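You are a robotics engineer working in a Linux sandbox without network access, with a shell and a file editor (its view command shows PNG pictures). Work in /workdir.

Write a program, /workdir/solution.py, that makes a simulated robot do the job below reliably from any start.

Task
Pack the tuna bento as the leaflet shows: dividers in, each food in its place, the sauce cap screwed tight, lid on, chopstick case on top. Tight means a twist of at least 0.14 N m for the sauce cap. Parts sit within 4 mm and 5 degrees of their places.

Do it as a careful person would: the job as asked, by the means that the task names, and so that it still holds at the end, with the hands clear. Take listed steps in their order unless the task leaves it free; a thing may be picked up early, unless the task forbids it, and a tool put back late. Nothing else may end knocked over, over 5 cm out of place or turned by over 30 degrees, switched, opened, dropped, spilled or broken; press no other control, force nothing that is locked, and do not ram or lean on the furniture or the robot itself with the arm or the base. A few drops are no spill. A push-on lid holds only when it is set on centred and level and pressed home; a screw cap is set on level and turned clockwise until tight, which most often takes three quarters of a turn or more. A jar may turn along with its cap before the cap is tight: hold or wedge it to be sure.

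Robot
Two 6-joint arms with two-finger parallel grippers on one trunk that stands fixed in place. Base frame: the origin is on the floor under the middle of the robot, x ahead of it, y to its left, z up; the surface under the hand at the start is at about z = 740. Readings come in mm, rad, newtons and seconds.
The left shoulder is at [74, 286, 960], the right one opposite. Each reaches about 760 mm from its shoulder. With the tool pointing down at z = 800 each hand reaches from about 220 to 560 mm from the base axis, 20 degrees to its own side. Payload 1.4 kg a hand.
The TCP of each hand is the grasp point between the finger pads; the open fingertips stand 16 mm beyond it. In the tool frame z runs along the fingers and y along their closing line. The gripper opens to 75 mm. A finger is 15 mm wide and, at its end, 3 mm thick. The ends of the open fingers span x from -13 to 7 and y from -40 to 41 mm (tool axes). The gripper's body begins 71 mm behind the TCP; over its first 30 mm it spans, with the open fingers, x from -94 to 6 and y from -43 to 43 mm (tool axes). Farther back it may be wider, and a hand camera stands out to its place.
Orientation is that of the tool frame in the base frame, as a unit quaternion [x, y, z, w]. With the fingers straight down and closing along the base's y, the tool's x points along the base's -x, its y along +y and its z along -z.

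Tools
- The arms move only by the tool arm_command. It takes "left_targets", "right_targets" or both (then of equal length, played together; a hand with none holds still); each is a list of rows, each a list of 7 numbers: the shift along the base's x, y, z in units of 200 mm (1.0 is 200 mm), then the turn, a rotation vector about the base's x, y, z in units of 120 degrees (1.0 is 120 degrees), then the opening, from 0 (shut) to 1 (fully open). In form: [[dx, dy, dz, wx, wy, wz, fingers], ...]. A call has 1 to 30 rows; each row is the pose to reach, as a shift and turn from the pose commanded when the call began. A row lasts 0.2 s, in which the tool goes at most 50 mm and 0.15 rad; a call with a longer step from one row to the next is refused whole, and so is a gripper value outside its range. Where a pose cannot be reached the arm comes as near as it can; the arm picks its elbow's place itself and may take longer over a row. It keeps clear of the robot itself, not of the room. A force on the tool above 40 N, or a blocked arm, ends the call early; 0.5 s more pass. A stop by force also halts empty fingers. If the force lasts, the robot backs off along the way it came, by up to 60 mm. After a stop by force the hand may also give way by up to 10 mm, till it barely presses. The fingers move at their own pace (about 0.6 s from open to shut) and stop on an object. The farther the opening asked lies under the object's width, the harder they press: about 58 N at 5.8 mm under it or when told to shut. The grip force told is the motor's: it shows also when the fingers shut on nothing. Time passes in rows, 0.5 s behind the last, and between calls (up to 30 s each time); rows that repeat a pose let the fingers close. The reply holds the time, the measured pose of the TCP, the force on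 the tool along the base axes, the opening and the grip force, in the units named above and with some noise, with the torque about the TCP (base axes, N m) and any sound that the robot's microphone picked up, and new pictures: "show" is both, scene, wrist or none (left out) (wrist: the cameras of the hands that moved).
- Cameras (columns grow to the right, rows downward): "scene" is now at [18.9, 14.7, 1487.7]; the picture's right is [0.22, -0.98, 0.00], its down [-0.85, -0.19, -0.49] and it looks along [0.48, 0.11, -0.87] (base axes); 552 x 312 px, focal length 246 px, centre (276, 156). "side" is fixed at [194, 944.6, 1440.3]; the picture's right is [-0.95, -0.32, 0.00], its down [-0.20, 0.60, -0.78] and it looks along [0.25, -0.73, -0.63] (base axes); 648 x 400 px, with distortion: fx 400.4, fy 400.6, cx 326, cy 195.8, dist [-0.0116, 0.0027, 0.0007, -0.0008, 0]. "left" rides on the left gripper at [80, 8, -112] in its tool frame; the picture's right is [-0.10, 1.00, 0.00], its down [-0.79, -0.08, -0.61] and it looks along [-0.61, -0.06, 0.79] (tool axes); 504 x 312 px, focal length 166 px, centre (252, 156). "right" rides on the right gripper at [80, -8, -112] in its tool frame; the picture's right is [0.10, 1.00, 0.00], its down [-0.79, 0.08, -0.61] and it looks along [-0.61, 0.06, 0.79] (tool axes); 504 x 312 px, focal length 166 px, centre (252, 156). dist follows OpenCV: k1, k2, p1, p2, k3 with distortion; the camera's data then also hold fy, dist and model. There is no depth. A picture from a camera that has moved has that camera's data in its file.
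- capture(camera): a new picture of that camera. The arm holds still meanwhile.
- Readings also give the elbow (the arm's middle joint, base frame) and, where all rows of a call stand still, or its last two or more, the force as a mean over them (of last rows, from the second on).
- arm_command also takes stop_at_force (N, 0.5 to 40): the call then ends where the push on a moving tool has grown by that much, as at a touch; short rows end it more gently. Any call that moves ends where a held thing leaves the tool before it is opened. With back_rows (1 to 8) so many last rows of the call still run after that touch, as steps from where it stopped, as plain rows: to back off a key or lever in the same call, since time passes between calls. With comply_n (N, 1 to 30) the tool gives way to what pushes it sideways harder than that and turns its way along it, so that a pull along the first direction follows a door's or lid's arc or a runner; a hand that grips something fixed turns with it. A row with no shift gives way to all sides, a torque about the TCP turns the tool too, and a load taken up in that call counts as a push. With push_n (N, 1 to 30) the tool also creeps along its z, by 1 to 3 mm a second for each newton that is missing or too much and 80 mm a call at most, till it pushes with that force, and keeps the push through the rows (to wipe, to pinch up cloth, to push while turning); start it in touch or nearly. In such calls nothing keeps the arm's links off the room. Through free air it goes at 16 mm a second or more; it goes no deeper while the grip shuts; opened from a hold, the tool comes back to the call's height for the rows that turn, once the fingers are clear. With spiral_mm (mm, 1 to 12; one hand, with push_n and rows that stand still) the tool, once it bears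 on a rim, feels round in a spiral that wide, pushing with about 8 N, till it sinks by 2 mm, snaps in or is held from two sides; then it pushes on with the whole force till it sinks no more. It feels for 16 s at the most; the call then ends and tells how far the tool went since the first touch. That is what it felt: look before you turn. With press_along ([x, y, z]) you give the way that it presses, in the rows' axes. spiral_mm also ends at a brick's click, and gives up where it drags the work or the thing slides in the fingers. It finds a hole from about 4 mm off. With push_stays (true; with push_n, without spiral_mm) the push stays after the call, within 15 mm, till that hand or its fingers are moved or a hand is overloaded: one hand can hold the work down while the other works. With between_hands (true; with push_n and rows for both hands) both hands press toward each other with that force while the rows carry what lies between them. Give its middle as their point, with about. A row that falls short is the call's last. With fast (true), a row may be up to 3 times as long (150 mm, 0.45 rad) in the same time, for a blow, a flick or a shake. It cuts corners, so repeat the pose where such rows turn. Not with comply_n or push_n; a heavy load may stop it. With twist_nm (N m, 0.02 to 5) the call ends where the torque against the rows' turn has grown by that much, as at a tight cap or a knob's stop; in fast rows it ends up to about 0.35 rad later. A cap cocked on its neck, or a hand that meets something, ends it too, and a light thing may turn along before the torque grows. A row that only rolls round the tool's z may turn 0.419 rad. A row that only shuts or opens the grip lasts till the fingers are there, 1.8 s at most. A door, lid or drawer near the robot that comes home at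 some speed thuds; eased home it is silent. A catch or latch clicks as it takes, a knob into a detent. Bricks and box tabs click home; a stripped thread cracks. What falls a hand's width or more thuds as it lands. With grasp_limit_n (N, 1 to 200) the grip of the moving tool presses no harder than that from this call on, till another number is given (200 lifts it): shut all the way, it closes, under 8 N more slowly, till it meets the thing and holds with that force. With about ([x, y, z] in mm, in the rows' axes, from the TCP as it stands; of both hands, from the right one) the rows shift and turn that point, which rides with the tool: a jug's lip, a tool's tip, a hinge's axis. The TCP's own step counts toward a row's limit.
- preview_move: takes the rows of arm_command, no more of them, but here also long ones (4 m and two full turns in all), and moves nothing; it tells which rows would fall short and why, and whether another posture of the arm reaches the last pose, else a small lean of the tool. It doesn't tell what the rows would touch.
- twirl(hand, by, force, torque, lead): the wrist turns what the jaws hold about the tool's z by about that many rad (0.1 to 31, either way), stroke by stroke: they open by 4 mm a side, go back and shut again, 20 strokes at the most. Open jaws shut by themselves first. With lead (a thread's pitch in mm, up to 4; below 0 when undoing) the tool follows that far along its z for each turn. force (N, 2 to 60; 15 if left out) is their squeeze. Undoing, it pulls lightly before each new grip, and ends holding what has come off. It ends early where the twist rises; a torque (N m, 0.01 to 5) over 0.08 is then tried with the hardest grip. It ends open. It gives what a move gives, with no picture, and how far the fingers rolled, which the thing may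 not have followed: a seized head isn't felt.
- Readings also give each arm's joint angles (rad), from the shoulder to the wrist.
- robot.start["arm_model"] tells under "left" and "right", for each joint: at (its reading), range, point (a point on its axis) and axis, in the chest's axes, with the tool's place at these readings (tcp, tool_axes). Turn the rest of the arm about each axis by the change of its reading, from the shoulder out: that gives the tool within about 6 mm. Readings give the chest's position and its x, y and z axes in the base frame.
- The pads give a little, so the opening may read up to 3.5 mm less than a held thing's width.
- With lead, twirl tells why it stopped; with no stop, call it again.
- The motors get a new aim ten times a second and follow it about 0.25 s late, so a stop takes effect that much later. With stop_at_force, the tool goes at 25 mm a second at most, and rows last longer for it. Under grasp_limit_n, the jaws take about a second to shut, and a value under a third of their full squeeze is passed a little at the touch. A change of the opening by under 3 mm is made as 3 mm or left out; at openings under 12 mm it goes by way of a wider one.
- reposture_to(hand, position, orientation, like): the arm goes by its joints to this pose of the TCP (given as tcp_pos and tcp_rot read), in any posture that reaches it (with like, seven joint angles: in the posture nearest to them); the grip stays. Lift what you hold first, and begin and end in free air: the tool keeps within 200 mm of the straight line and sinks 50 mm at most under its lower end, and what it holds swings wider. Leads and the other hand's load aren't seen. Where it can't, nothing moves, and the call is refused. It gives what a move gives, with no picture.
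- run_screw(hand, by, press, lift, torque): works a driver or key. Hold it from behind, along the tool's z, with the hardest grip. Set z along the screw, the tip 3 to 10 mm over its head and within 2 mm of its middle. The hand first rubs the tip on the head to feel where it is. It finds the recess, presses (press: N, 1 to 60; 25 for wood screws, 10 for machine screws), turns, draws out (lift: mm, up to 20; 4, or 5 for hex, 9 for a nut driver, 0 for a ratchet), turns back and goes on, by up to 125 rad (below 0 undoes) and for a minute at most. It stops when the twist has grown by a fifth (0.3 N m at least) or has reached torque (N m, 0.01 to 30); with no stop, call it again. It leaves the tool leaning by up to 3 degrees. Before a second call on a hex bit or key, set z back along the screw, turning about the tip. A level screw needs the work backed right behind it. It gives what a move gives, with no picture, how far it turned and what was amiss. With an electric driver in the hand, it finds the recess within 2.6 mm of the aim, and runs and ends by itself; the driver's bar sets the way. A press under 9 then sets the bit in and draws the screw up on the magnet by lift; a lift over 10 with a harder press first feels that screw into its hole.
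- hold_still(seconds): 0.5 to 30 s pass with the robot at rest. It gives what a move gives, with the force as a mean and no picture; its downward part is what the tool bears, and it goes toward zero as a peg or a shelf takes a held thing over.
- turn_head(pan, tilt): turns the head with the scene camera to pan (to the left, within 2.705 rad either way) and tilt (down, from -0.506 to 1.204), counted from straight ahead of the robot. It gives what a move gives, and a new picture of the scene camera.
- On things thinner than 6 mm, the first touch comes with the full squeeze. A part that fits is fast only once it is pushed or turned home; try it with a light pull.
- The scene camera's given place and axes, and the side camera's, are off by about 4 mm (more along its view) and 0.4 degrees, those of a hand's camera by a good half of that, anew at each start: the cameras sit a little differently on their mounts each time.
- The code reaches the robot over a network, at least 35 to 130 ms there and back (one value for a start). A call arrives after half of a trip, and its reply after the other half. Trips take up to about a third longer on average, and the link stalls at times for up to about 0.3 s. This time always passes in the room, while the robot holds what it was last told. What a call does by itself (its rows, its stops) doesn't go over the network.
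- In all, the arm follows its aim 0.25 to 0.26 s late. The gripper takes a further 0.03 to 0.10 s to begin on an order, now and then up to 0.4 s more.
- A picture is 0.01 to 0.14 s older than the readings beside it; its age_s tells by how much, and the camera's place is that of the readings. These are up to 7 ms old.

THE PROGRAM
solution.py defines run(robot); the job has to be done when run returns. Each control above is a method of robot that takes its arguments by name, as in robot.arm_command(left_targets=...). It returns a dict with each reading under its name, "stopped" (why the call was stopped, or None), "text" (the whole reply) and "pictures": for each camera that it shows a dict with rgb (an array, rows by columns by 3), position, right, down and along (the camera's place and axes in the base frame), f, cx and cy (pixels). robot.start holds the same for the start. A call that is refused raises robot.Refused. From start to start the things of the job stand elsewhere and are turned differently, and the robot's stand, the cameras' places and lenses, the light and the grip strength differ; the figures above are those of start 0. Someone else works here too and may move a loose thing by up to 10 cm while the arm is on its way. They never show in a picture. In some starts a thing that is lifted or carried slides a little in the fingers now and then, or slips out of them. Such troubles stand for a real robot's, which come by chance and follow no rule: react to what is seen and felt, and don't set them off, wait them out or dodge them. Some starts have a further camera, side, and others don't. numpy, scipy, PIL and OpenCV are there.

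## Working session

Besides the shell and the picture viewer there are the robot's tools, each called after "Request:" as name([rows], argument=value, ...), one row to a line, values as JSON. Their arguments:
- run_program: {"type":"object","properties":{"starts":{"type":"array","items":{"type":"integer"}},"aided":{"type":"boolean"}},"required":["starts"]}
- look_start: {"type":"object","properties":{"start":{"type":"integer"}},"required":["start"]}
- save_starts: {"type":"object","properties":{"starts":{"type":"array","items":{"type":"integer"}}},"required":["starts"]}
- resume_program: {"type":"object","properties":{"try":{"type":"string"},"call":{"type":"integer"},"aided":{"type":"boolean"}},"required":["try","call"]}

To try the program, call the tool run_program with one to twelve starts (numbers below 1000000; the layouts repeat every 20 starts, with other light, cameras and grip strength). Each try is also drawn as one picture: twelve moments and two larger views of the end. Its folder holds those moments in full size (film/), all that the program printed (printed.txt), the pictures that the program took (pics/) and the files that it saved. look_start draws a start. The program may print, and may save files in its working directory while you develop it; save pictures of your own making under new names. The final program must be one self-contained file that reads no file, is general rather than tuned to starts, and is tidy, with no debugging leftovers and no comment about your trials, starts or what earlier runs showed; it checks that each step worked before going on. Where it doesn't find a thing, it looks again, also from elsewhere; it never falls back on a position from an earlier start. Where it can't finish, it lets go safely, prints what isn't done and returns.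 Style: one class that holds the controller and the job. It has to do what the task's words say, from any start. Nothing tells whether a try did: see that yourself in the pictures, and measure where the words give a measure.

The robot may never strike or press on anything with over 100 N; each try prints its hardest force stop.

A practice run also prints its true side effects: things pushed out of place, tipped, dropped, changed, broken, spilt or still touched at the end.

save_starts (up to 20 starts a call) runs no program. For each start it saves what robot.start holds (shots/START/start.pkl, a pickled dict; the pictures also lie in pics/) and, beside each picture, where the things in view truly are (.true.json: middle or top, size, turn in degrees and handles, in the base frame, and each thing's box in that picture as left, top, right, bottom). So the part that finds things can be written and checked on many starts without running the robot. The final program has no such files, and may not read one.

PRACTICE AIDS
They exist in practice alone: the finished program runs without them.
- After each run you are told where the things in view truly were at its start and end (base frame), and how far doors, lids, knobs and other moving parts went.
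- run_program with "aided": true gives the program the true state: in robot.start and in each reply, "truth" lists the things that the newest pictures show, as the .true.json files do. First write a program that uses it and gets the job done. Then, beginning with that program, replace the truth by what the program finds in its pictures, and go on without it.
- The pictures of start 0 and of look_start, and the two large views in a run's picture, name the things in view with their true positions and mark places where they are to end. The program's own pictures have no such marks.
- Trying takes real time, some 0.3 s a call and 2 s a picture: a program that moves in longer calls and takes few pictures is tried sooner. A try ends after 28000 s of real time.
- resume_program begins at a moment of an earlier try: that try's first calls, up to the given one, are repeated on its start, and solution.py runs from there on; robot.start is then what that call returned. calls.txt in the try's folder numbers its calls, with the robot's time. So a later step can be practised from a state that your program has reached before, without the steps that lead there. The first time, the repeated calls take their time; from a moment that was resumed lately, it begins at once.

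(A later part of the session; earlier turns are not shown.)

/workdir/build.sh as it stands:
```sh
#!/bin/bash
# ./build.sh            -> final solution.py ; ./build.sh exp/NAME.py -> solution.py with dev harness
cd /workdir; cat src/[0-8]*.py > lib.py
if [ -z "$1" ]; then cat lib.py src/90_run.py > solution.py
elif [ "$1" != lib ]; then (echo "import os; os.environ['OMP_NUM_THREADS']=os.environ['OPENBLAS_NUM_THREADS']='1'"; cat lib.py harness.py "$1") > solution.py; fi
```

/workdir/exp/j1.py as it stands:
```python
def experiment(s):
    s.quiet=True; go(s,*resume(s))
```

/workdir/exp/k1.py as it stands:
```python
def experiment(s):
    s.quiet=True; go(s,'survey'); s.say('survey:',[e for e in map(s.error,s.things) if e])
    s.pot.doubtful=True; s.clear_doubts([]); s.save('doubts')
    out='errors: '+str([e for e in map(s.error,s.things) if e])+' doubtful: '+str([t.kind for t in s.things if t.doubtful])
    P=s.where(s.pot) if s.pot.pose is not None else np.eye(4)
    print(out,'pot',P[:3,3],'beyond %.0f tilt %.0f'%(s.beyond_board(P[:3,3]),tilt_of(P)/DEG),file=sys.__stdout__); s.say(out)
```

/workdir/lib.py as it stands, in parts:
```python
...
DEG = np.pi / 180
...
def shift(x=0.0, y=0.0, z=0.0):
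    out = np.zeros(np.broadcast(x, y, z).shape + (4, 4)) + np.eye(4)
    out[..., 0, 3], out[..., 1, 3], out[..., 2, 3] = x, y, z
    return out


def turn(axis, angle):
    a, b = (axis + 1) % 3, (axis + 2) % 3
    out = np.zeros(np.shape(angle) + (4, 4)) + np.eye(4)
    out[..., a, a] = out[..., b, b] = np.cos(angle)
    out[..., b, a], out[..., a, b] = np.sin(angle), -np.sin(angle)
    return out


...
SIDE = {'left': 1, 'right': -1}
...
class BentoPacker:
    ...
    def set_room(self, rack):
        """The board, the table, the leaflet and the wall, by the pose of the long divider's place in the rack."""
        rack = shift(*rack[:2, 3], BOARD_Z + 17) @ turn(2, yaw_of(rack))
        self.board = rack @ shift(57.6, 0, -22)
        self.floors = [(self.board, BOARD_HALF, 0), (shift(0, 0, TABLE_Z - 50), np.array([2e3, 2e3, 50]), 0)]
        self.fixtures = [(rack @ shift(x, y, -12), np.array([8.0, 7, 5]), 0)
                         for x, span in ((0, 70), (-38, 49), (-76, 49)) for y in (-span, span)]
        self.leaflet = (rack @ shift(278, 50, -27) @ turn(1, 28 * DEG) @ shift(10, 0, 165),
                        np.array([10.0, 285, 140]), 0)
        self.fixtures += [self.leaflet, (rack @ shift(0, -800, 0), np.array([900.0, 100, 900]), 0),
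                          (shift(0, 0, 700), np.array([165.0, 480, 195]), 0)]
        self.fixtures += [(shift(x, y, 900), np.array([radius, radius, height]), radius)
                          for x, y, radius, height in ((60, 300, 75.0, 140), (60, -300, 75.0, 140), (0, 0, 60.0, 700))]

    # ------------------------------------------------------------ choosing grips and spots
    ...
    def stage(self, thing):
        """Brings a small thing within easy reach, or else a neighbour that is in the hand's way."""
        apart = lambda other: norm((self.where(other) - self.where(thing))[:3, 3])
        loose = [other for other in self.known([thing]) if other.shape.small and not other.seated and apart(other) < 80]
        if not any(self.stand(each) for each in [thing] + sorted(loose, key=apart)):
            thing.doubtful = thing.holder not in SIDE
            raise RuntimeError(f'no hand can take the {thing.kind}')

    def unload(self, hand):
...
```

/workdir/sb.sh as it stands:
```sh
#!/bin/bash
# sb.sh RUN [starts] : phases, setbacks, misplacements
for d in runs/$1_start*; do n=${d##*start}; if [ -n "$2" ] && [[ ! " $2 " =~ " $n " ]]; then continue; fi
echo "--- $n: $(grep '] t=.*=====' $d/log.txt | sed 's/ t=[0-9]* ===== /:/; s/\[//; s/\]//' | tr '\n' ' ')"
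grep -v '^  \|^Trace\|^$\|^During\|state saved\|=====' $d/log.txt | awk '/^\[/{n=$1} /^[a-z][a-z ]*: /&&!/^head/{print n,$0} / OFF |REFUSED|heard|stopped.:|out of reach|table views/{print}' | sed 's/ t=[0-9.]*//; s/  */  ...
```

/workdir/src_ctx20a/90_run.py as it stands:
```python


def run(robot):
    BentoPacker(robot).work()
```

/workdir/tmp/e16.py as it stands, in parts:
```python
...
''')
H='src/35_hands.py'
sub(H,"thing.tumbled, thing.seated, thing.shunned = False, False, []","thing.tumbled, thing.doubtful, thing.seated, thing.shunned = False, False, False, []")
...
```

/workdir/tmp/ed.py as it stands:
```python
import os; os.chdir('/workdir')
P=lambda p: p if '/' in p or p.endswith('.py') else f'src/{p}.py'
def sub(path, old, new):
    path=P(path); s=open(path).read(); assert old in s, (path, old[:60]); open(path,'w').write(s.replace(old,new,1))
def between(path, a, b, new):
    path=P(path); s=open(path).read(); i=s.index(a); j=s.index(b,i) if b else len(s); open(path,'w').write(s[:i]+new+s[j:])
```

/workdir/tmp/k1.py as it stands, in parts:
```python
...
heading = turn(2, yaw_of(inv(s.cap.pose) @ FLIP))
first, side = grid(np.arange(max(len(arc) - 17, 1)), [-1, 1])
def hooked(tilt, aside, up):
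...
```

View /workdir/tmp/a.png

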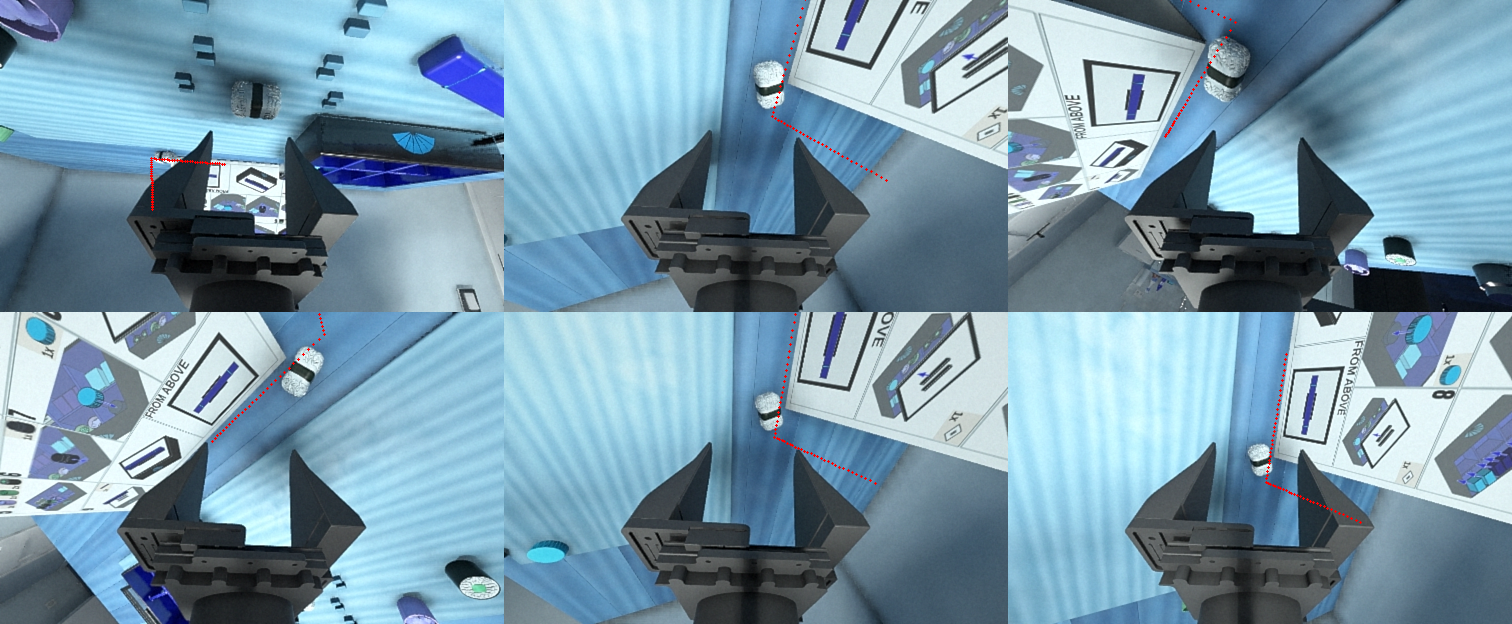

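```bash
cd /workdir && grep -n "leaflet\|fixtures" src/*.py | cut -c1-170; cat > tmp/e1.py <<'EOF'
from ed import *
between('35_hands', "        self.fixtures = [(rack @ shift(x, y, -12)", "        self.fixtures += [(shift(x, y, 900)", """        self.leaflet = (rack @ shift(278, 50, -27) @ turn(1, 28 * DEG) @ shift(10, 0, 165),
                        np.array([10.0, 285, 140]), 0)
        self.fixtures = [self.leaflet, (rack @ shift(0, -800, 0), np.array([900.0, 100, 900]), 0),
                         (shift(0, 0, 700), np.array([165.0, 480, 195]), 0)]
        self.fixtures += [(rack @ shift(x, y, -12), np.array([8.0, 7, 5]), 0)
                          for x, span in ((0, 70), (-38, 49), (-76, 49)) for y in (-span, span)]
""")
sub('40_job', """        \"\"\"Brings a small thing within easy reach, or else a neighbour that is in the hand's way.\"\"\"""",
"""        \"\"\"Brings a small thing within easy reach, or else a neighbour that is in the hand's way.
        If neither can be taken, the hands may from now on go closer to the leaflet.\"\"\"""")
sub('40_job', """            thing.doubtful = thing.holder not in SIDE
            raise RuntimeError(f'no hand can take""", """            thing.doubtful = thing.holder not in SIDE
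            self.fixtures[0] = (self.leaflet[0] @ shift(12), *self.leaflet[1:])
            raise RuntimeError(f'no hand can take""")
EOF
cd tmp && python e1.py && cd .. && ./sb.sh 063 | grep -v 'torque\|REFUSED\|left the tool' | cut -c1-140
```

```text
src/00_head.py:1:"""Packs the tuna bento as its leaflet shows.
src/18_grips.py:27:# The leaflet's places: x to the right and y to the back for someone who faces the gold fan, and the turn.
src/20_class.py:27:        self.gains, self.blurs, self.fixtures, self.floors, self.board, self.leaflet = {}, {}, [], [], None, None
src/27_find.py:106:            if self.leaflet:
src/27_find.py:107:                into, half = np.r_[into, [inv(self.leaflet[0]) @ camera]], np.r_[half, [self.leaflet[1]]]
src/27_find.py:129:        depth, across, _ = (inv(self.leaflet[0]) @ pose)[:3, 3] if self.leaflet else (-99, 0, 0)
src/30_plan.py:4:        solids = self.fixtures + self.floors * floor if room else []
src/35_hands.py:3:        """The board, the table, the leaflet and the wall, by the pose of the long divider's place in the rack."""
src/35_hands.py:7:        self.fixtures = [(rack @ shift(x, y, -12), np.array([8.0, 7, 5]), 0)
src/35_hands.py:9:        self.leaflet = (rack @ shift(278, 50, -27) @ turn(1, 28 * DEG) @ shift(10, 0, 165),
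src/35_hands.py:11:        self.fixtures += [self.leaflet, (rack @ shift(0, -800, 0), np.array([900.0, 100, 900]), 0),
src/35_hands.py:13:        self.fixtures += [(shift(x, y, 900), np.array([radius, radius, height]), radius)
src/40_job.py:608:        """The leaflet's steps, each with what it achieves."""
--- 640: 0:survey 58:box 155:dividers 274:fan 276:tuna 444:omelette 564:rice 
[35] table views
[107] box: the case slipped out of the fingers
[567] rice ball: the rice ball is not where it was
[593] rice ball: no hand can take the rice ball
[608] rice ball: no hand can take the rice ball
[613] rice ball: no hand can take the rice ball
[618] rice ball: no hand can take the rice ball
[623] rice ball: no hand can take the rice ball
[627] rice ball: no hand can take the rice ball
[632] rice ball: no hand can take the rice ball
[636] rice ball: no hand can take the rice ball
[640] rice ball: no hand can take the rice ball
--- 641: 0:survey 58:box 120:dividers 215:fan 217:tuna 356:omelette 460:rice 573:cups 629:rolls 710:pot 758:cap 888:check 912:lid 956:case 
[35] table views
[1001] case: the case slipped out of the fingers
--- 642: 0:survey 58:box 148:dividers 246:fan 248:tuna 399:omelette 514:rice 662:cups 755:rolls 890:pot 933:cap 1064:check 1088:lid 1123:cas
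[35] table views
[859] OFF roll [ 2.9 -1.4 0. ] yaw -0.0 tilt 0.0 
[865] OFF roll [ 3. -1.1 0. ] yaw -0.0 tilt 0.0 
[1154] OFF case [ 3.8 -0.4 1.3] yaw 0.5 tilt 1.0 
[1156] OFF case [ 4.2 -0.3 2.2] yaw 0.5 tilt 1.6 
--- 643: 0:survey 58:box 145:dividers 272:fan 274:tuna 455:omelette 556:rice 833:cups 916:rolls 982:pot 1007:cap 1135:check 1159:lid 1226:ca
[35] table views
[318] OFF tuna [ 2.7 -1.1 -0. ] yaw 1.2 tilt 0.0 
[320] OFF tuna [ 2.8 -1. 0. ] yaw 1.1 tilt 0.0 
[710] rice ball: the rice ball slipped out of the fingers
--- 644: 0:survey 59:box 125:dividers 219:fan 221:tuna 388:omelette 497:rice 612:cups 678:rolls 794:pot 854:cap 953:check 977:lid 1014:case 
[37] table views
--- 645: 0:survey 66:box 167:dividers 458:fan 460:tuna 592:omelette 694:rice 852:cups 960:rolls 1142:pot 1177:cap 1290:check 1314:lid 1350:c
[44] table views
[179] long divider: the long divider slipped out of the fingers
[282] long divider: the long divider does not go in
[330] long divider: the long divider does not go in
[809] OFF rice ball [ 2.9 -0.2 0. ] yaw 0.9 tilt 0.0 
[813] OFF rice ball [ 3.3 -0.2 0. ] yaw -0.4 tilt 0.0 
[815] OFF rice ball [ 3.7 -0.2 -0. ] yaw -1.3 tilt 0.0 
[1010] OFF roll [3.6 0.4 0. ] yaw -0.0 tilt 0.0 
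[1012] OFF roll [ 3.6 0.6 -0. ] yaw -0.0 tilt 0.0 
[1049] OFF roll [-3.5 -3.1 0. ] yaw -0.0 tilt 0.0 
[1051] OFF roll [-3.5 -2.6 0. ] yaw -0.0 tilt 0.0 
--- 646: 0:survey 56:box 134:dividers 236:fan 238:tuna 435:omelette 535:rice 683:cups 814:rolls 972:pot 1006:cap 1103:check 1127:lid 1189:ca
[34] table views
[608] rice ball: the rice ball is not where it was
[686] ginger cup: the ginger cup is not where it was
[1138] lid: the lid slipped out of the fingers
--- 647: 0:survey 57:box 106:dividers 205:fan 207:tuna 385:omelette 500:rice 689:cups 798:rolls 862:pot 887:cap 978:check 1002:lid 1036:case
[35] table views
[280] OFF tuna [-2.7 1.3 0. ] yaw 0.0 tilt 0.0 
[282] OFF tuna [-2.7 1.4 -0. ] yaw 0.0 tilt 0.0 
[556] OFF rice ball [2.8 0. 0. ] yaw -1.2 tilt 0.0 
[558] OFF rice ball [3.2 0.6 0. ] yaw 0.3 tilt 0.0 
[1036] case: the fingers do not get round the case
--- 648: 0:survey 57:box 162:dividers 280:fan 282:tuna 457:omelette 576:rice 762:cups 899:rolls 1000:pot 1058:cap 1155:check 1179:lid 1213:c
[35] table views
[76] table views
[662] OFF rice ball [ 3.1 -0.6 0. ] yaw 0.1 tilt 0.0 
[664] OFF rice ball [ 2.9 -0.4 -0. ] yaw 0.2 tilt 0.0 
[816] table views
[954] OFF roll [ 2.9 -0.9 0. ] yaw -0.0 tilt 0.0 
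[960] OFF roll [ 3.1 -0.7 0. ] yaw -0.0 tilt 0.0 
--- 649: 0:survey 57:box 175:dividers 281:fan 283:tuna 521:omelette 621:rice 771:cups 886:rolls 981:pot 1039:cap 1147:check 1171:lid 1212:ca
[35] table views
[66] table views
[383] tuna: the fingers did not close on the tuna as they should
[1252] OFF case [ 2.9 -0.4 -0.6] yaw -0.2 tilt 0.6 
[1254] OFF case [ 3.4 -0.5 0.8] yaw -0.1 tilt 1.4 
--- 650: 0:survey 56:box 126:dividers 259:fan 261:tuna 478:omelette 618:rice 780:cups 906:rolls 1001:pot 1031:cap 1144:check 1168:lid 1212:c
[34] table views
[416] tuna: the tuna does not get down to its place
[678] rice ball: the fingers do not get round the rice ball
[774] OFF rice ball [2.4 2.2 0. ] yaw 0.3 tilt 0.0 
[1212] case: the fingers do not get round the case
--- 651: 0:survey 56:box 127:dividers 223:fan 225:tuna 379:omelette 489:rice 630:cups 759:rolls 834:pot 878:cap 
[34] table views
[249] OFF tuna [3.1 0.5 0. ] yaw 0.5 tilt 0.0 
[251] OFF tuna [3.3 0.3 0. ] yaw 0.5 tilt 0.0 
[728] OFF bean cup [ 2.8 0.4 -0. ] yaw 0.0 tilt 0.0 
[732] OFF bean cup [2.9 0.3 0. ] yaw 0.0 tilt 0.0 
[890] cap: the left hand was stopped on its way
[893] cap: the left hand was stopped on its way
[896] cap: the left hand was stopped on its way
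[899] cap: the left hand was stopped on its way
[902] cap: the left hand was stopped on its way
[905] cap: the left hand was stopped on its way
[908] cap: the left hand was stopped on its way
[911] cap: the left hand was stopped on its way
[914] cap: the left hand was stopped on its way
[917] cap: the left hand was stopped on its way
```

```bash
cd /workdir && ./build.sh lib && sed -i 's/- 17, 1))/- 17, 4))/' tmp/k1.py && python tmp/k1.py | tail -22 | head -8; ./build.sh exp/j1.py; rm -rf src_ctx20; cp -r src src_ctx20
```

```text
 [ 0.52  0.91  1.17  1.02 -0.02  1.69]
 [ 0.49  1.15  0.7   1.25 -0.03  0.72]] [0.82 0.41 0.   0.   0.   0.   0.   0.   0.   0.12 0.28 0.53 0.77]
[[ inf  inf  inf 0.49  inf 0.04  inf 0.  ]
 [ inf  inf  inf 0.49  inf 0.04  inf 0.  ]
 [0.85 0.83 0.43 0.42 0.02 0.01 0.   0.  ]]
[[ 0.54  1.37  0.23  1.74 -0.08  1.86]
 [ 0.47  0.62  1.66  0.58  0.06  1.92]
 [ 0.53  1.37  0.23  1.74 -0.06  1.77]
```

Request:
run_program(starts=[652,653,654,655,656,657,658,659,660,666,671,668])

```text
start 652: the program ran to its end; ended at 2124 s after 1251 calls; force stops 0; side effects: none; picture: runs/065_start652/film.png
truly, at the start (base frame, mm): bento box middle [570.0, 120.0, 777.0], turned -90.0 degrees; long divider middle [443.0, 120.0, 767.0], turned -90.0 degrees; bento lid middle [555.0, 468.0, 761.0], turned 12.0 degrees; short divider middle [405.0, 120.0, 767.0], turned -90.0 degrees; short divider middle [367.0, 120.0, 767.0], turned -90.0 degrees; rice ball middle [685.0, -145.0, 760.0], turned -133.0 degrees; omelette slice middle [597.0, -209.0, 761.0], turned 122.0 degrees; cucumber roll middle [325.0, 71.0, 757.0], turned 162.0 degrees; rice ball middle [686.0, -312.0, 754.0], turned -4.0 degrees; omelette slice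 middle [653.0, -246.0, 761.0], turned -180.0 degrees; cucumber roll middle [450.0, -139.0, 762.0], turned -90.0 degrees; seared tuna slice middle [356.0, -44.0, 758.0], turned -120.0 degrees; seared tuna slice middle [500.0, -194.0, 758.0], turned 51.0 degrees; seared tuna slice middle [507.0, -300.0, 758.0], turned 5.0 degrees; bean cup middle [452.0, -302.0, 763.0], turned -126.0 degrees; ginger cup middle [520.0, -86.0, 763.0], turned -64.0 degrees
truly, at the end (base frame, mm): bento box middle [471.0, 402.0, 777.0], turned -75.0 degrees; long divider middle [471.0, 402.0, 777.0], turned -76.0 degrees; bento lid middle [472.0, 402.0, 810.0], turned -76.0 degrees; short divider middle [462.0, 441.0, 777.0], turned 14.0 degrees; short divider middle [481.0, 363.0, 777.0], turned 14.0 degrees; rice ball middle [489.0, 508.0, 774.0], turned -76.0 degrees; omelette slice middle [529.0, 351.0, 771.0], turned 105.0 degrees; cucumber roll middle [405.0, 488.0, 772.0], turned 130.0 degrees; rice ball middle [497.0, 474.0, 774.0], turned -76.0 degrees; omelette slice middle [536.0, 318.0, 771.0], turned 104.0 degrees; cucumber roll middle [412.0, 453.0, 772.0], turned -106.0 degrees; seared tuna slice middle [507.0, 436.0, 768.0], turned -76.0 degrees; seared tuna slice middle [520.0, 389.0, 768.0], turned 104.0 degrees; seared tuna slice middle [512.0, 412.0, 768.0], turned -75.0 degrees; bean cup middle [427.0, 408.0, 773.0], turned -143.0 degrees; ginger cup middle [434.0, 372.0, 773.0], turned -79.0 degrees
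[1251] t=2124 done case  real 2523 cpu 143

start 653: the program ran to its end; ended at 2201 s after 1334 calls; force stops 0; side effects: none; picture: runs/065_start653/film.png
truly, at the start (base frame, mm): bento box middle [506.0, 69.0, 775.0], turned -13.0 degrees; long divider middle [343.0, 20.0, 767.0], turned -90.0 degrees; bento lid middle [418.0, 441.0, 761.0], turned -178.0 degrees; short divider middle [305.0, 20.0, 767.0], turned -90.0 degrees; short divider middle [267.0, 20.0, 767.0], turned -90.0 degrees; rice ball middle [596.0, -368.0, 755.0], turned 5.0 degrees; omelette slice middle [486.0, -332.0, 761.0], turned 89.0 degrees; cucumber roll middle [440.0, -143.0, 762.0], turned -164.0 degrees; rice ball middle [602.0, -179.0, 754.0], turned -78.0 degrees; omelette slice middle [517.0, -395.0, 761.0], turned -95.0 degrees; cucumber roll middle [357.0, -343.0, 762.0], turned 163.0 degrees; seared tuna slice middle [369.0, -142.0, 758.0], turned 101.0 degrees; seared tuna slice middle [430.0, -265.0, 758.0], turned -90.0 degrees; seared tuna slice middle [430.0, -325.0, 758.0], turned -90.0 degrees; bean cup middle [287.0, -280.0, 763.0], turned 65.0 degrees; ginger cup middle [427.0, -433.0, 758.0], turned 48.0 degrees
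truly, at the end (base frame, mm): bento box middle [464.0, 273.0, 777.0], turned 90.0 degrees; long divider middle [465.0, 274.0, 777.0], turned 90.0 degrees; bento lid middle [463.0, 274.0, 810.0], turned -90.0 degrees; short divider middle [465.0, 233.0, 777.0], turned 0.0 degrees; short divider middle [465.0, 314.0, 777.0], turned 0.0 degrees; rice ball middle [421.0, 213.0, 774.0], turned -90.0 degrees; omelette slice middle [420.0, 338.0, 771.0], turned -90.0 degrees; cucumber roll middle [507.0, 176.0, 772.0], turned 150.0 degrees; rice ball middle [422.0, 176.0, 774.0], turned 89.0 degrees; omelette slice middle [422.0, 373.0, 771.0], turned -90.0 degrees; cucumber roll middle [507.0, 213.0, 772.0], turned 118.0 degrees; seared tuna slice middle [420.0, 249.0, 768.0], turned 90.0 degrees; seared tuna slice middle [421.0, 298.0, 768.0], turned -90.0 degrees; seared tuna slice middle [423.0, 275.0, 768.0], turned -90.0 degrees; bean cup middle [506.0, 254.0, 773.0], turned -164.0 degrees; ginger cup middle [510.0, 291.0, 773.0], turned 156.0 degrees
[1334] t=2201 done case  real 2495 cpu 143

start 654: the program ran to its end; ended at 1797 s after 1009 calls; force stops 0; side effects: none; picture: runs/065_start654/film.png
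truly, at the start (base frame, mm): bento box middle [500.0, 11.0, 775.0], turned 174.0 degrees; long divider middle [338.0, 29.0, 767.0], turned -91.0 degrees; bento lid middle [437.0, 419.0, 761.0], turned -103.0 degrees; short divider middle [300.0, 30.0, 767.0], turned -91.0 degrees; short divider middle [262.0, 30.0, 767.0], turned -91.0 degrees; rice ball middle [559.0, -200.0, 764.0], turned -158.0 degrees; omelette slice middle [520.0, -284.0, 761.0], turned 77.0 degrees; cucumber roll middle [344.0, -139.0, 762.0], turned 119.0 degrees; rice ball middle [573.0, -395.0, 761.0], turned -107.0 degrees; omelette slice middle [501.0, -357.0, 761.0], turned -91.0 degrees; cucumber roll middle [256.0, -367.0, 762.0], turned 25.0 degrees; seared tuna slice middle [397.0, -218.0, 758.0], turned 31.0 degrees; seared tuna slice middle [414.0, -318.0, 758.0], turned 40.0 degrees; seared tuna slice middle [425.0, -392.0, 758.0], turned 94.0 degrees; bean cup middle [342.0, -296.0, 763.0], turned -91.0 degrees; ginger cup middle [311.0, -424.0, 758.0], turned 99.0 degrees
truly, at the end (base frame, mm): bento box middle [456.0, 300.0, 777.0], turned -90.0 degrees; long divider middle [457.0, 300.0, 777.0], turned 90.0 degrees; bento lid middle [457.0, 299.0, 810.0], turned 90.0 degrees; short divider middle [457.0, 260.0, 777.0], turned 0.0 degrees; short divider middle [457.0, 340.0, 777.0], turned 0.0 degrees; rice ball middle [498.0, 397.0, 774.0], turned 90.0 degrees; omelette slice middle [499.0, 236.0, 771.0], turned -90.0 degrees; cucumber roll middle [415.0, 398.0, 772.0], turned -165.0 degrees; rice ball middle [499.0, 361.0, 774.0], turned 90.0 degrees; omelette slice middle [499.0, 203.0, 771.0], turned -90.0 degrees; cucumber roll middle [415.0, 361.0, 772.0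], turned -29.0 degrees; seared tuna slice middle [500.0, 322.0, 768.0], turned -90.0 degrees; seared tuna slice middle [498.0, 275.0, 768.0], turned 90.0 degrees; seared tuna slice middle [498.0, 299.0, 768.0], turned 90.0 degrees; bean cup middle [415.0, 318.0, 773.0], turned -44.0 degrees; ginger cup middle [413.0, 282.0, 773.0], turned -104.0 degrees
[1009] t=1797 done case  real 2154 cpu 116

start 655: the program ran to its end; ended at 2115 s after 1298 calls; force stops 0; side effects: none; picture: runs/065_start655/film.png
truly, at the start (base frame, mm): bento box middle [570.0, 170.0, 777.0], turned -90.0 degrees; long divider middle [443.0, 170.0, 767.0], turned -90.0 degrees; bento lid middle [532.0, 579.0, 761.0], turned -32.0 degrees; short divider middle [405.0, 170.0, 767.0], turned -90.0 degrees; short divider middle [367.0, 170.0, 767.0], turned -90.0 degrees; rice ball middle [710.0, 12.0, 754.0], turned -135.0 degrees; omelette slice middle [593.0, -149.0, 761.0], turned -170.0 degrees; cucumber roll middle [649.0, -283.0, 757.0], turned -47.0 degrees; rice ball middle [648.0, -96.0, 764.0], turned -79.0 degrees; omelette slice middle [646.0, -177.0, 761.0], turned -81.0 degrees; cucumber roll middle [370.0, -213.0, 762.0], turned -108.0 degrees; seared tuna slice middle [452.0, -145.0, 758.0], turned 156.0 degrees; seared tuna slice middle [530.0, -115.0, 758.0], turned -90.0 degrees; seared tuna slice middle [555.0, -233.0, 758.0], turned -143.0 degrees; bean cup middle [368.0, -38.0, 763.0], turned -59.0 degrees; ginger cup middle [495.0, -288.0, 757.0], turned 17.0 degrees
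truly, at the end (base frame, mm): bento box middle [489.0, 449.0, 777.0], turned -60.0 degrees; long divider middle [489.0, 449.0, 777.0], turned -60.0 degrees; bento lid middle [488.0, 450.0, 810.0], turned -60.0 degrees; short divider middle [469.0, 484.0, 777.0], turned 30.0 degrees; short divider middle [509.0, 414.0, 777.0], turned 30.0 degrees; rice ball middle [477.0, 557.0, 774.0], turned -60.0 degrees; omelette slice middle [558.0, 415.0, 771.0], turned 117.0 degrees; cucumber roll middle [421.0, 481.0, 772.0], turned 135.0 degrees; rice ball middle [495.0, 524.0, 774.0], turned 120.0 degrees; omelette slice middle [575.0, 386.0, 771.0], turned -60.0 degrees; cucumber roll middle [403.0, 512.0, 772.0], turned -165.0 degrees; seared tuna slice middle [515.0, 491.0, 768.0], turned -60.0 degrees; seared tuna slice middle [539.0, 449.0, 768.0], turned -60.0 degrees; seared tuna slice middle [525.0, 471.0, 768.0], turned 120.0 degrees; bean cup middle [443.0, 444.0, 773.0], turned -43.0 degrees; ginger cup middle [462.0, 412.0, 773.0], turned 30.0 degrees
[1298] t=2114 done case  real 2446 cpu 175

start 656: the program ran to its end; ended at 1861 s after 1020 calls; force stops 0; side effects: none; picture: runs/065_start656/film.png
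truly, at the start (base frame, mm): bento box middle [520.0, 48.0, 777.0], turned -112.0 degrees; long divider middle [343.0, 20.0, 767.0], turned -90.0 degrees; bento lid middle [396.0, 412.0, 761.0], turned -96.0 degrees; short divider middle [305.0, 20.0, 767.0], turned -90.0 degrees; short divider middle [267.0, 20.0, 767.0], turned -90.0 degrees; rice ball middle [562.0, -166.0, 764.0], turned -125.0 degrees; omelette slice middle [480.0, -277.0, 761.0], turned 84.0 degrees; cucumber roll middle [442.0, -201.0, 762.0], turned -15.0 degrees; rice ball middle [589.0, -358.0, 760.0], turned -62.0 degrees; omelette slice middle [510.0, -365.0, 761.0], turned -90.0 degrees; cucumber roll middle [258.0, -274.0, 762.0], turned -25.0 degrees; seared tuna slice middle [228.0, -378.0, 751.0], turned -179.0 degrees; seared tuna slice middle [421.0, -321.0, 758.0], turned -69.0 degrees; seared tuna slice middle [405.0, -375.0, 758.0], turned -65.0 degrees; bean cup middle [225.0, -215.0, 758.0], turned 17.0 degrees; ginger cup middle [346.0, -155.0, 763.0], turned 117.0 degrees
truly, at the end (base frame, mm): bento box middle [454.0, 290.0, 777.0], turned -90.0 degrees; long divider middle [455.0, 289.0, 777.0], turned -90.0 degrees; bento lid middle [455.0, 289.0, 810.0], turned 90.0 degrees; short divider middle [455.0, 329.0, 777.0], turned 0.0 degrees; short divider middle [455.0, 249.0, 777.0], turned 0.0 degrees; rice ball middle [496.0, 387.0, 774.0], turned -90.0 degrees; omelette slice middle [497.0, 226.0, 771.0], turned -90.0 degrees; cucumber roll middle [411.0, 352.0, 772.0], turned -45.0 degrees; rice ball middle [495.0, 352.0, 774.0], turned 90.0 degrees; omelette slice middle [496.0, 192.0, 771.0], turned -90.0 degrees; cucumber roll middle [412.0, 388.0,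 772.0], turned -74.0 degrees; seared tuna slice middle [498.0, 312.0, 768.0], turned -90.0 degrees; seared tuna slice middle [496.0, 265.0, 768.0], turned 90.0 degrees; seared tuna slice middle [496.0, 289.0, 768.0], turned -90.0 degrees; bean cup middle [411.0, 307.0, 773.0], turned -67.0 degrees; ginger cup middle [412.0, 272.0, 773.0], turned 131.0 degrees
[1020] t=1861 done case  real 2209 cpu 204

start 657: the program ran to its end; ended at 2087 s after 1225 calls; force stops 0; side effects: none; picture: runs/065_start657/film.png
truly, at the start (base frame, mm): bento box middle [566.0, 81.0, 777.0], turned -90.0 degrees; long divider middle [439.0, 81.0, 767.0], turned -90.0 degrees; bento lid middle [506.0, 452.0, 761.0], turned 178.0 degrees; short divider middle [401.0, 81.0, 767.0], turned -90.0 degrees; short divider middle [363.0, 81.0, 767.0], turned -90.0 degrees; rice ball middle [689.0, -221.0, 759.0], turned -92.0 degrees; omelette slice middle [551.0, -248.0, 761.0], turned -99.0 degrees; cucumber roll middle [337.0, -143.0, 762.0], turned 6.0 degrees; rice ball middle [700.0, -76.0, 754.0], turned 15.0 degrees; omelette slice middle [628.0, -291.0, 761.0], turned 112.0 degrees; cucumber roll middle [369.0, -334.0, 762.0], turned 0.0 degrees; seared tuna slice middle [342.0, -36.0, 758.0], turned 52.0 degrees; seared tuna slice middle [621.0, -227.0, 758.0], turned -69.0 degrees; seared tuna slice middle [532.0, -301.0, 758.0], turned 39.0 degrees; bean cup middle [470.0, -160.0, 763.0], turned 10.0 degrees; ginger cup middle [540.0, -358.0, 763.0], turned 2.0 degrees
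truly, at the end (base frame, mm): bento box middle [464.0, 375.0, 777.0], turned -75.0 degrees; long divider middle [464.0, 375.0, 777.0], turned -75.0 degrees; bento lid middle [465.0, 374.0, 810.0], turned -75.0 degrees; short divider middle [455.0, 414.0, 777.0], turned 15.0 degrees; short divider middle [475.0, 337.0, 777.0], turned 15.0 degrees; rice ball middle [489.0, 447.0, 774.0], turned 105.0 degrees; omelette slice middle [522.0, 325.0, 771.0], turned -75.0 degrees; cucumber roll middle [398.0, 460.0, 772.0], turned 91.0 degrees; rice ball middle [481.0, 480.0, 774.0], turned -75.0 degrees; omelette slice middle [530.0, 293.0, 771.0], turned -76.0 degrees; cucumber roll middle [405.0, 425.0, 772.0], turned 31.0 degrees; seared tuna slice middle [501.0, 408.0, 768.0], turned 104.0 degrees; seared tuna slice middle [507.0, 386.0, 768.0], turned -76.0 degrees; seared tuna slice middle [513.0, 364.0, 768.0], turned -75.0 degrees; bean cup middle [418.0, 382.0, 773.0], turned 10.0 degrees; ginger cup middle [428.0, 346.0, 773.0], turned -13.0 degrees
[1225] t=2087 done case  real 2482 cpu 159

start 658: the program ran to its end; ended at 1719 s after 1055 calls; force stops 0; side effects: none; picture: runs/065_start658/film.png
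truly, at the start (base frame, mm): bento box middle [520.0, 170.0, 777.0], turned -90.0 degrees; long divider middle [393.0, 170.0, 767.0], turned -90.0 degrees; bento lid middle [409.0, 579.0, 761.0], turned 156.0 degrees; short divider middle [355.0, 170.0, 767.0], turned -90.0 degrees; short divider middle [317.0, 170.0, 767.0], turned -90.0 degrees; rice ball middle [573.0, 2.0, 764.0], turned -81.0 degrees; omelette slice middle [546.0, -183.0, 761.0], turned -102.0 degrees; cucumber roll middle [272.0, -12.0, 756.0], turned 95.0 degrees; rice ball middle [655.0, -200.0, 754.0], turned -99.0 degrees; omelette slice middle [553.0, -252.0, 761.0], turned -62.0 degrees; cucumber roll middle [339.0, -28.0, 762.0], turned -96.0 degrees; seared tuna slice middle [306.0, -221.0, 758.0], turned -98.0 degrees; seared tuna slice middle [481.0, -244.0, 758.0], turned -53.0 degrees; seared tuna slice middle [480.0, -175.0, 758.0], turned -90.0 degrees; bean cup middle [389.0, -222.0, 763.0], turned -98.0 degrees; ginger cup middle [484.0, -82.0, 763.0], turned 134.0 degrees
truly, at the end (base frame, mm): bento box middle [509.0, 303.0, 777.0], turned -90.0 degrees; long divider middle [510.0, 304.0, 777.0], turned -90.0 degrees; bento lid middle [510.0, 302.0, 810.0], turned -90.0 degrees; short divider middle [510.0, 344.0, 777.0], turned 0.0 degrees; short divider middle [510.0, 264.0, 777.0], turned 0.0 degrees; rice ball middle [551.0, 402.0, 774.0], turned -90.0 degrees; omelette slice middle [553.0, 241.0, 771.0], turned 90.0 degrees; cucumber roll middle [466.0, 400.0, 772.0], turned 9.0 degrees; rice ball middle [552.0, 364.0, 774.0], turned 90.0 degrees; omelette slice middle [553.0, 205.0, 771.0], turned 90.0 degrees; cucumber roll middle [466.0, 366.0, 772.0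], turned -81.0 degrees; seared tuna slice middle [552.0, 327.0, 768.0], turned 90.0 degrees; seared tuna slice middle [553.0, 305.0, 768.0], turned -90.0 degrees; seared tuna slice middle [553.0, 279.0, 768.0], turned 90.0 degrees; bean cup middle [467.0, 323.0, 773.0], turned -128.0 degrees; ginger cup middle [467.0, 287.0, 773.0], turned 74.0 degrees
[1055] t=1719 done case  real 2115 cpu 128

start 659: the program ran to its end; ended at 2127 s after 1186 calls; force stops 0; side effects: none; picture: runs/065_start659/film.png
truly, at the start (base frame, mm): bento box middle [530.0, 31.0, 777.0], turned -103.0 degrees; long divider middle [393.0, 20.0, 767.0], turned -90.0 degrees; bento lid middle [517.0, 400.0, 761.0], turned -47.0 degrees; short divider middle [355.0, 20.0, 767.0], turned -90.0 degrees; short divider middle [317.0, 20.0, 767.0], turned -90.0 degrees; rice ball middle [627.0, -202.0, 763.0], turned 118.0 degrees; omelette slice middle [534.0, -299.0, 761.0], turned -84.0 degrees; cucumber roll middle [327.0, -154.0, 762.0], turned -73.0 degrees; rice ball middle [512.0, -448.0, 755.0], turned -71.0 degrees; omelette slice middle [560.0, -365.0, 761.0], turned -90.0 degrees; cucumber roll middle [446.0, -152.0, 762.0], turned 128.0 degrees; seared tuna slice middle [480.0, -205.0, 758.0], turned -90.0 degrees; seared tuna slice middle [444.0, -260.0, 758.0], turned 95.0 degrees; seared tuna slice middle [450.0, -347.0, 758.0], turned 157.0 degrees; bean cup middle [400.0, -305.0, 763.0], turned -90.0 degrees; ginger cup middle [400.0, -370.0, 763.0], turned -90.0 degrees
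truly, at the end (base frame, mm): bento box middle [495.0, 320.0, 777.0], turned -90.0 degrees; long divider middle [495.0, 320.0, 777.0], turned -90.0 degrees; bento lid middle [496.0, 319.0, 810.0], turned 90.0 degrees; short divider middle [496.0, 361.0, 777.0], turned 0.0 degrees; short divider middle [496.0, 279.0, 777.0], turned 0.0 degrees; rice ball middle [536.0, 419.0, 774.0], turned 90.0 degrees; omelette slice middle [539.0, 256.0, 771.0], turned -90.0 degrees; cucumber roll middle [452.0, 417.0, 772.0], turned 2.0 degrees; rice ball middle [537.0, 382.0, 774.0], turned 90.0 degrees; omelette slice middle [537.0, 224.0, 771.0], turned -90.0 degrees; cucumber roll middle [452.0, 382.0, 772.0], turned 37.0 degrees; seared tuna slice middle [538.0, 343.0, 768.0], turned 90.0 degrees; seared tuna slice middle [536.0, 296.0, 768.0], turned -90.0 degrees; seared tuna slice middle [538.0, 321.0, 768.0], turned -90.0 degrees; bean cup middle [452.0, 339.0, 773.0], turned -105.0 degrees; ginger cup middle [451.0, 300.0, 773.0], turned -75.0 degrees
[1186] t=2126 done case  real 2485 cpu 132

start 660: the program ran to its end; ended at 2074 s after 1190 calls; force stops 0; side effects: none; picture: runs/065_start660/film.png
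truly, at the start (base frame, mm): bento box middle [547.0, 22.0, 775.0], turned -180.0 degrees; long divider middle [393.0, 70.0, 767.0], turned -90.0 degrees; bento lid middle [427.0, 489.0, 761.0], turned -2.0 degrees; short divider middle [355.0, 70.0, 767.0], turned -90.0 degrees; short divider middle [317.0, 70.0, 767.0], turned -90.0 degrees; rice ball middle [645.0, -111.0, 754.0], turned 19.0 degrees; omelette slice middle [560.0, -255.0, 761.0], turned -90.0 degrees; cucumber roll middle [280.0, -327.0, 758.0], turned -169.0 degrees; rice ball middle [650.0, -187.0, 755.0], turned 32.0 degrees; omelette slice middle [502.0, -339.0, 761.0], turned 98.0 degrees; cucumber roll middle [364.0, -145.0, 762.0], turned 75.0 degrees; seared tuna slice middle [410.0, -252.0, 758.0], turned -47.0 degrees; seared tuna slice middle [480.0, -215.0, 758.0], turned -90.0 degrees; seared tuna slice middle [560.0, -315.0, 758.0], turned -20.0 degrees; bean cup middle [575.0, -388.0, 757.0], turned -12.0 degrees; ginger cup middle [327.0, -72.0, 763.0], turned -1.0 degrees
truly, at the end (base frame, mm): bento box middle [493.0, 340.0, 777.0], turned -90.0 degrees; long divider middle [493.0, 340.0, 777.0], turned -90.0 degrees; bento lid middle [493.0, 341.0, 810.0], turned -90.0 degrees; short divider middle [494.0, 380.0, 777.0], turned 0.0 degrees; short divider middle [493.0, 300.0, 777.0], turned 0.0 degrees; rice ball middle [536.0, 437.0, 774.0], turned 89.0 degrees; omelette slice middle [535.0, 275.0, 771.0], turned 89.0 degrees; cucumber roll middle [450.0, 403.0, 772.0], turned 13.0 degrees; rice ball middle [535.0, 402.0, 774.0], turned -90.0 degrees; omelette slice middle [535.0, 242.0, 771.0], turned -90.0 degrees; cucumber roll middle [450.0, 439.0, 772.0],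 turned 149.0 degrees; seared tuna slice middle [535.0, 361.0, 768.0], turned 89.0 degrees; seared tuna slice middle [535.0, 314.0, 768.0], turned -90.0 degrees; seared tuna slice middle [536.0, 339.0, 768.0], turned 90.0 degrees; bean cup middle [450.0, 358.0, 773.0], turned 160.0 degrees; ginger cup middle [450.0, 322.0, 773.0], turned 13.0 degrees
[1190] t=2074 done case  real 2402 cpu 152

start 666: the program ran to its end; ended at 2044 s after 1232 calls; force stops 0; side effects: none; picture: runs/065_start666/film.png
truly, at the start (base frame, mm): bento box middle [565.0, 139.0, 777.0], turned -91.0 degrees; long divider middle [438.0, 140.0, 767.0], turned -91.0 degrees; bento lid middle [603.0, 518.0, 761.0], turned 32.0 degrees; short divider middle [400.0, 140.0, 767.0], turned -91.0 degrees; short divider middle [362.0, 141.0, 767.0], turned -91.0 degrees; rice ball middle [677.0, -285.0, 760.0], turned -68.0 degrees; omelette slice middle [496.0, -279.0, 761.0], turned -54.0 degrees; cucumber roll middle [488.0, -116.0, 762.0], turned -118.0 degrees; rice ball middle [694.0, 53.0, 754.0], turned 68.0 degrees; omelette slice middle [603.0, -273.0, 761.0], turned 148.0 degrees; cucumber roll middle [309.0, -259.0, 755.0], turned 85.0 degrees; seared tuna slice middle [501.0, -53.0, 758.0], turned -125.0 degrees; seared tuna slice middle [614.0, -195.0, 758.0], turned 66.0 degrees; seared tuna slice middle [546.0, -171.0, 758.0], turned -4.0 degrees; bean cup middle [358.0, -192.0, 763.0], turned -67.0 degrees; ginger cup middle [400.0, -262.0, 763.0], turned -169.0 degrees
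truly, at the end (base frame, mm): bento box middle [477.0, 416.0, 777.0], turned -77.0 degrees; long divider middle [477.0, 415.0, 777.0], turned -77.0 degrees; bento lid middle [476.0, 416.0, 810.0], turned 103.0 degrees; short divider middle [468.0, 455.0, 777.0], turned 13.0 degrees; short divider middle [486.0, 377.0, 777.0], turned 13.0 degrees; rice ball middle [503.0, 487.0, 774.0], turned 103.0 degrees; omelette slice middle [532.0, 362.0, 771.0], turned -77.0 degrees; cucumber roll middle [421.0, 465.0, 772.0], turned -153.0 degrees; rice ball middle [495.0, 521.0, 774.0], turned 104.0 degrees; omelette slice middle [541.0, 329.0, 771.0], turned 103.0 degrees; cucumber roll middle [413.0, 502.0, 772.0], turned 150.0 degrees; seared tuna slice middle [514.0, 449.0, 768.0], turned 103.0 degrees; seared tuna slice middle [518.0, 427.0, 768.0], turned 103.0 degrees; seared tuna slice middle [523.0, 402.0, 768.0], turned -77.0 degrees; bean cup middle [430.0, 424.0, 773.0], turned 79.0 degrees; ginger cup middle [439.0, 388.0, 773.0], turned 112.0 degrees
[1232] t=2044 done case  real 2333 cpu 152

start 671: the program ran to its end; ended at 1875 s after 1141 calls; force stops 0; side effects: none; picture: runs/065_start671/film.png
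truly, at the start (base frame, mm): bento box middle [568.0, 113.0, 775.0], turned 92.0 degrees; long divider middle [393.0, 120.0, 767.0], turned -90.0 degrees; bento lid middle [480.0, 498.0, 761.0], turned -75.0 degrees; short divider middle [355.0, 120.0, 767.0], turned -90.0 degrees; short divider middle [317.0, 120.0, 767.0], turned -90.0 degrees; rice ball middle [560.0, -75.0, 764.0], turned -90.0 degrees; omelette slice middle [557.0, -168.0, 761.0], turned 162.0 degrees; cucumber roll middle [338.0, -261.0, 762.0], turned -6.0 degrees; rice ball middle [657.0, -124.0, 755.0], turned 20.0 degrees; omelette slice middle [560.0, -265.0, 761.0], turned -90.0 degrees; cucumber roll middle [345.0, -126.0, 762.0], turned 2.0 degrees; seared tuna slice middle [333.0, -64.0, 758.0], turned 95.0 degrees; seared tuna slice middle [480.0, -165.0, 758.0], turned -90.0 degrees; seared tuna slice middle [503.0, -233.0, 758.0], turned 159.0 degrees; bean cup middle [484.0, -95.0, 763.0], turned -132.0 degrees; ginger cup middle [424.0, -218.0, 763.0], turned 95.0 degrees
truly, at the end (base frame, mm): bento box middle [483.0, 403.0, 777.0], turned 105.0 degrees; long divider middle [483.0, 403.0, 777.0], turned -75.0 degrees; bento lid middle [482.0, 404.0, 810.0], turned -75.0 degrees; short divider middle [473.0, 442.0, 777.0], turned 15.0 degrees; short divider middle [493.0, 365.0, 777.0], turned 15.0 degrees; rice ball middle [466.0, 297.0, 774.0], turned 104.0 degrees; omelette slice middle [425.0, 455.0, 771.0], turned 105.0 degrees; cucumber roll middle [541.0, 354.0, 772.0], turned 30.0 degrees; rice ball middle [458.0, 333.0, 774.0], turned -76.0 degrees; omelette slice middle [416.0, 487.0, 771.0], turned -75.0 degrees; cucumber roll middle [550.0, 319.0, 772.0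], turned 58.0 degrees; seared tuna slice middle [447.0, 370.0, 768.0], turned -75.0 degrees; seared tuna slice middle [435.0, 415.0, 768.0], turned 105.0 degrees; seared tuna slice middle [442.0, 393.0, 768.0], turned -75.0 degrees; bean cup middle [529.0, 399.0, 773.0], turned -160.0 degrees; ginger cup middle [519.0, 433.0, 773.0], turned 131.0 degrees
[1141] t=1875 done case  real 2268 cpu 149

start 668: the program ran to its end; ended at 1868 s after 1100 calls; force stops 0; side effects: none; picture: runs/065_start668/film.png
truly, at the start (base frame, mm): bento box middle [614.0, 114.0, 775.0], turned -171.0 degrees; long divider middle [443.0, 120.0, 767.0], turned -90.0 degrees; bento lid middle [503.0, 538.0, 761.0], turned 150.0 degrees; short divider middle [405.0, 120.0, 767.0], turned -90.0 degrees; short divider middle [367.0, 120.0, 767.0], turned -90.0 degrees; rice ball middle [701.0, -94.0, 754.0], turned 81.0 degrees; omelette slice middle [610.0, -205.0, 761.0], turned -90.0 degrees; cucumber roll middle [356.0, -77.0, 762.0], turned -100.0 degrees; rice ball middle [704.0, -297.0, 754.0], turned 11.0 degrees; omelette slice middle [579.0, -286.0, 761.0], turned 30.0 degrees; cucumber roll middle [380.0, -11.0, 762.0], turned -110.0 degrees; seared tuna slice middle [444.0, -332.0, 754.0], turned 123.0 degrees; seared tuna slice middle [550.0, -157.0, 758.0], turned 51.0 degrees; seared tuna slice middle [526.0, -294.0, 758.0], turned 21.0 degrees; bean cup middle [532.0, -59.0, 763.0], turned -96.0 degrees; ginger cup middle [321.0, 9.0, 757.0], turned -8.0 degrees
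truly, at the end (base frame, mm): bento box middle [468.0, 401.0, 777.0], turned -76.0 degrees; long divider middle [468.0, 401.0, 777.0], turned -76.0 degrees; bento lid middle [469.0, 400.0, 810.0], turned -76.0 degrees; short divider middle [458.0, 440.0, 777.0], turned 14.0 degrees; short divider middle [478.0, 362.0, 777.0], turned 14.0 degrees; rice ball middle [486.0, 505.0, 774.0], turned 104.0 degrees; omelette slice middle [526.0, 348.0, 771.0], turned 104.0 degrees; cucumber roll middle [412.0, 452.0, 772.0], turned -71.0 degrees; rice ball middle [494.0, 471.0, 774.0], turned 104.0 degrees; omelette slice middle [534.0, 315.0, 771.0], turned 105.0 degrees; cucumber roll middle [403.0, 484.0, 772.0], turned -140.0 degrees; seared tuna slice middle [516.0, 388.0, 768.0], turned 104.0 degrees; seared tuna slice middle [504.0, 435.0, 768.0], turned 104.0 degrees; seared tuna slice middle [510.0, 413.0, 768.0], turned 104.0 degrees; bean cup middle [423.0, 409.0, 773.0], turned -65.0 degrees; ginger cup middle [429.0, 373.0, 773.0], turned 21.0 degrees
[1100] t=1868 done case  real 2191 cpu 163
```

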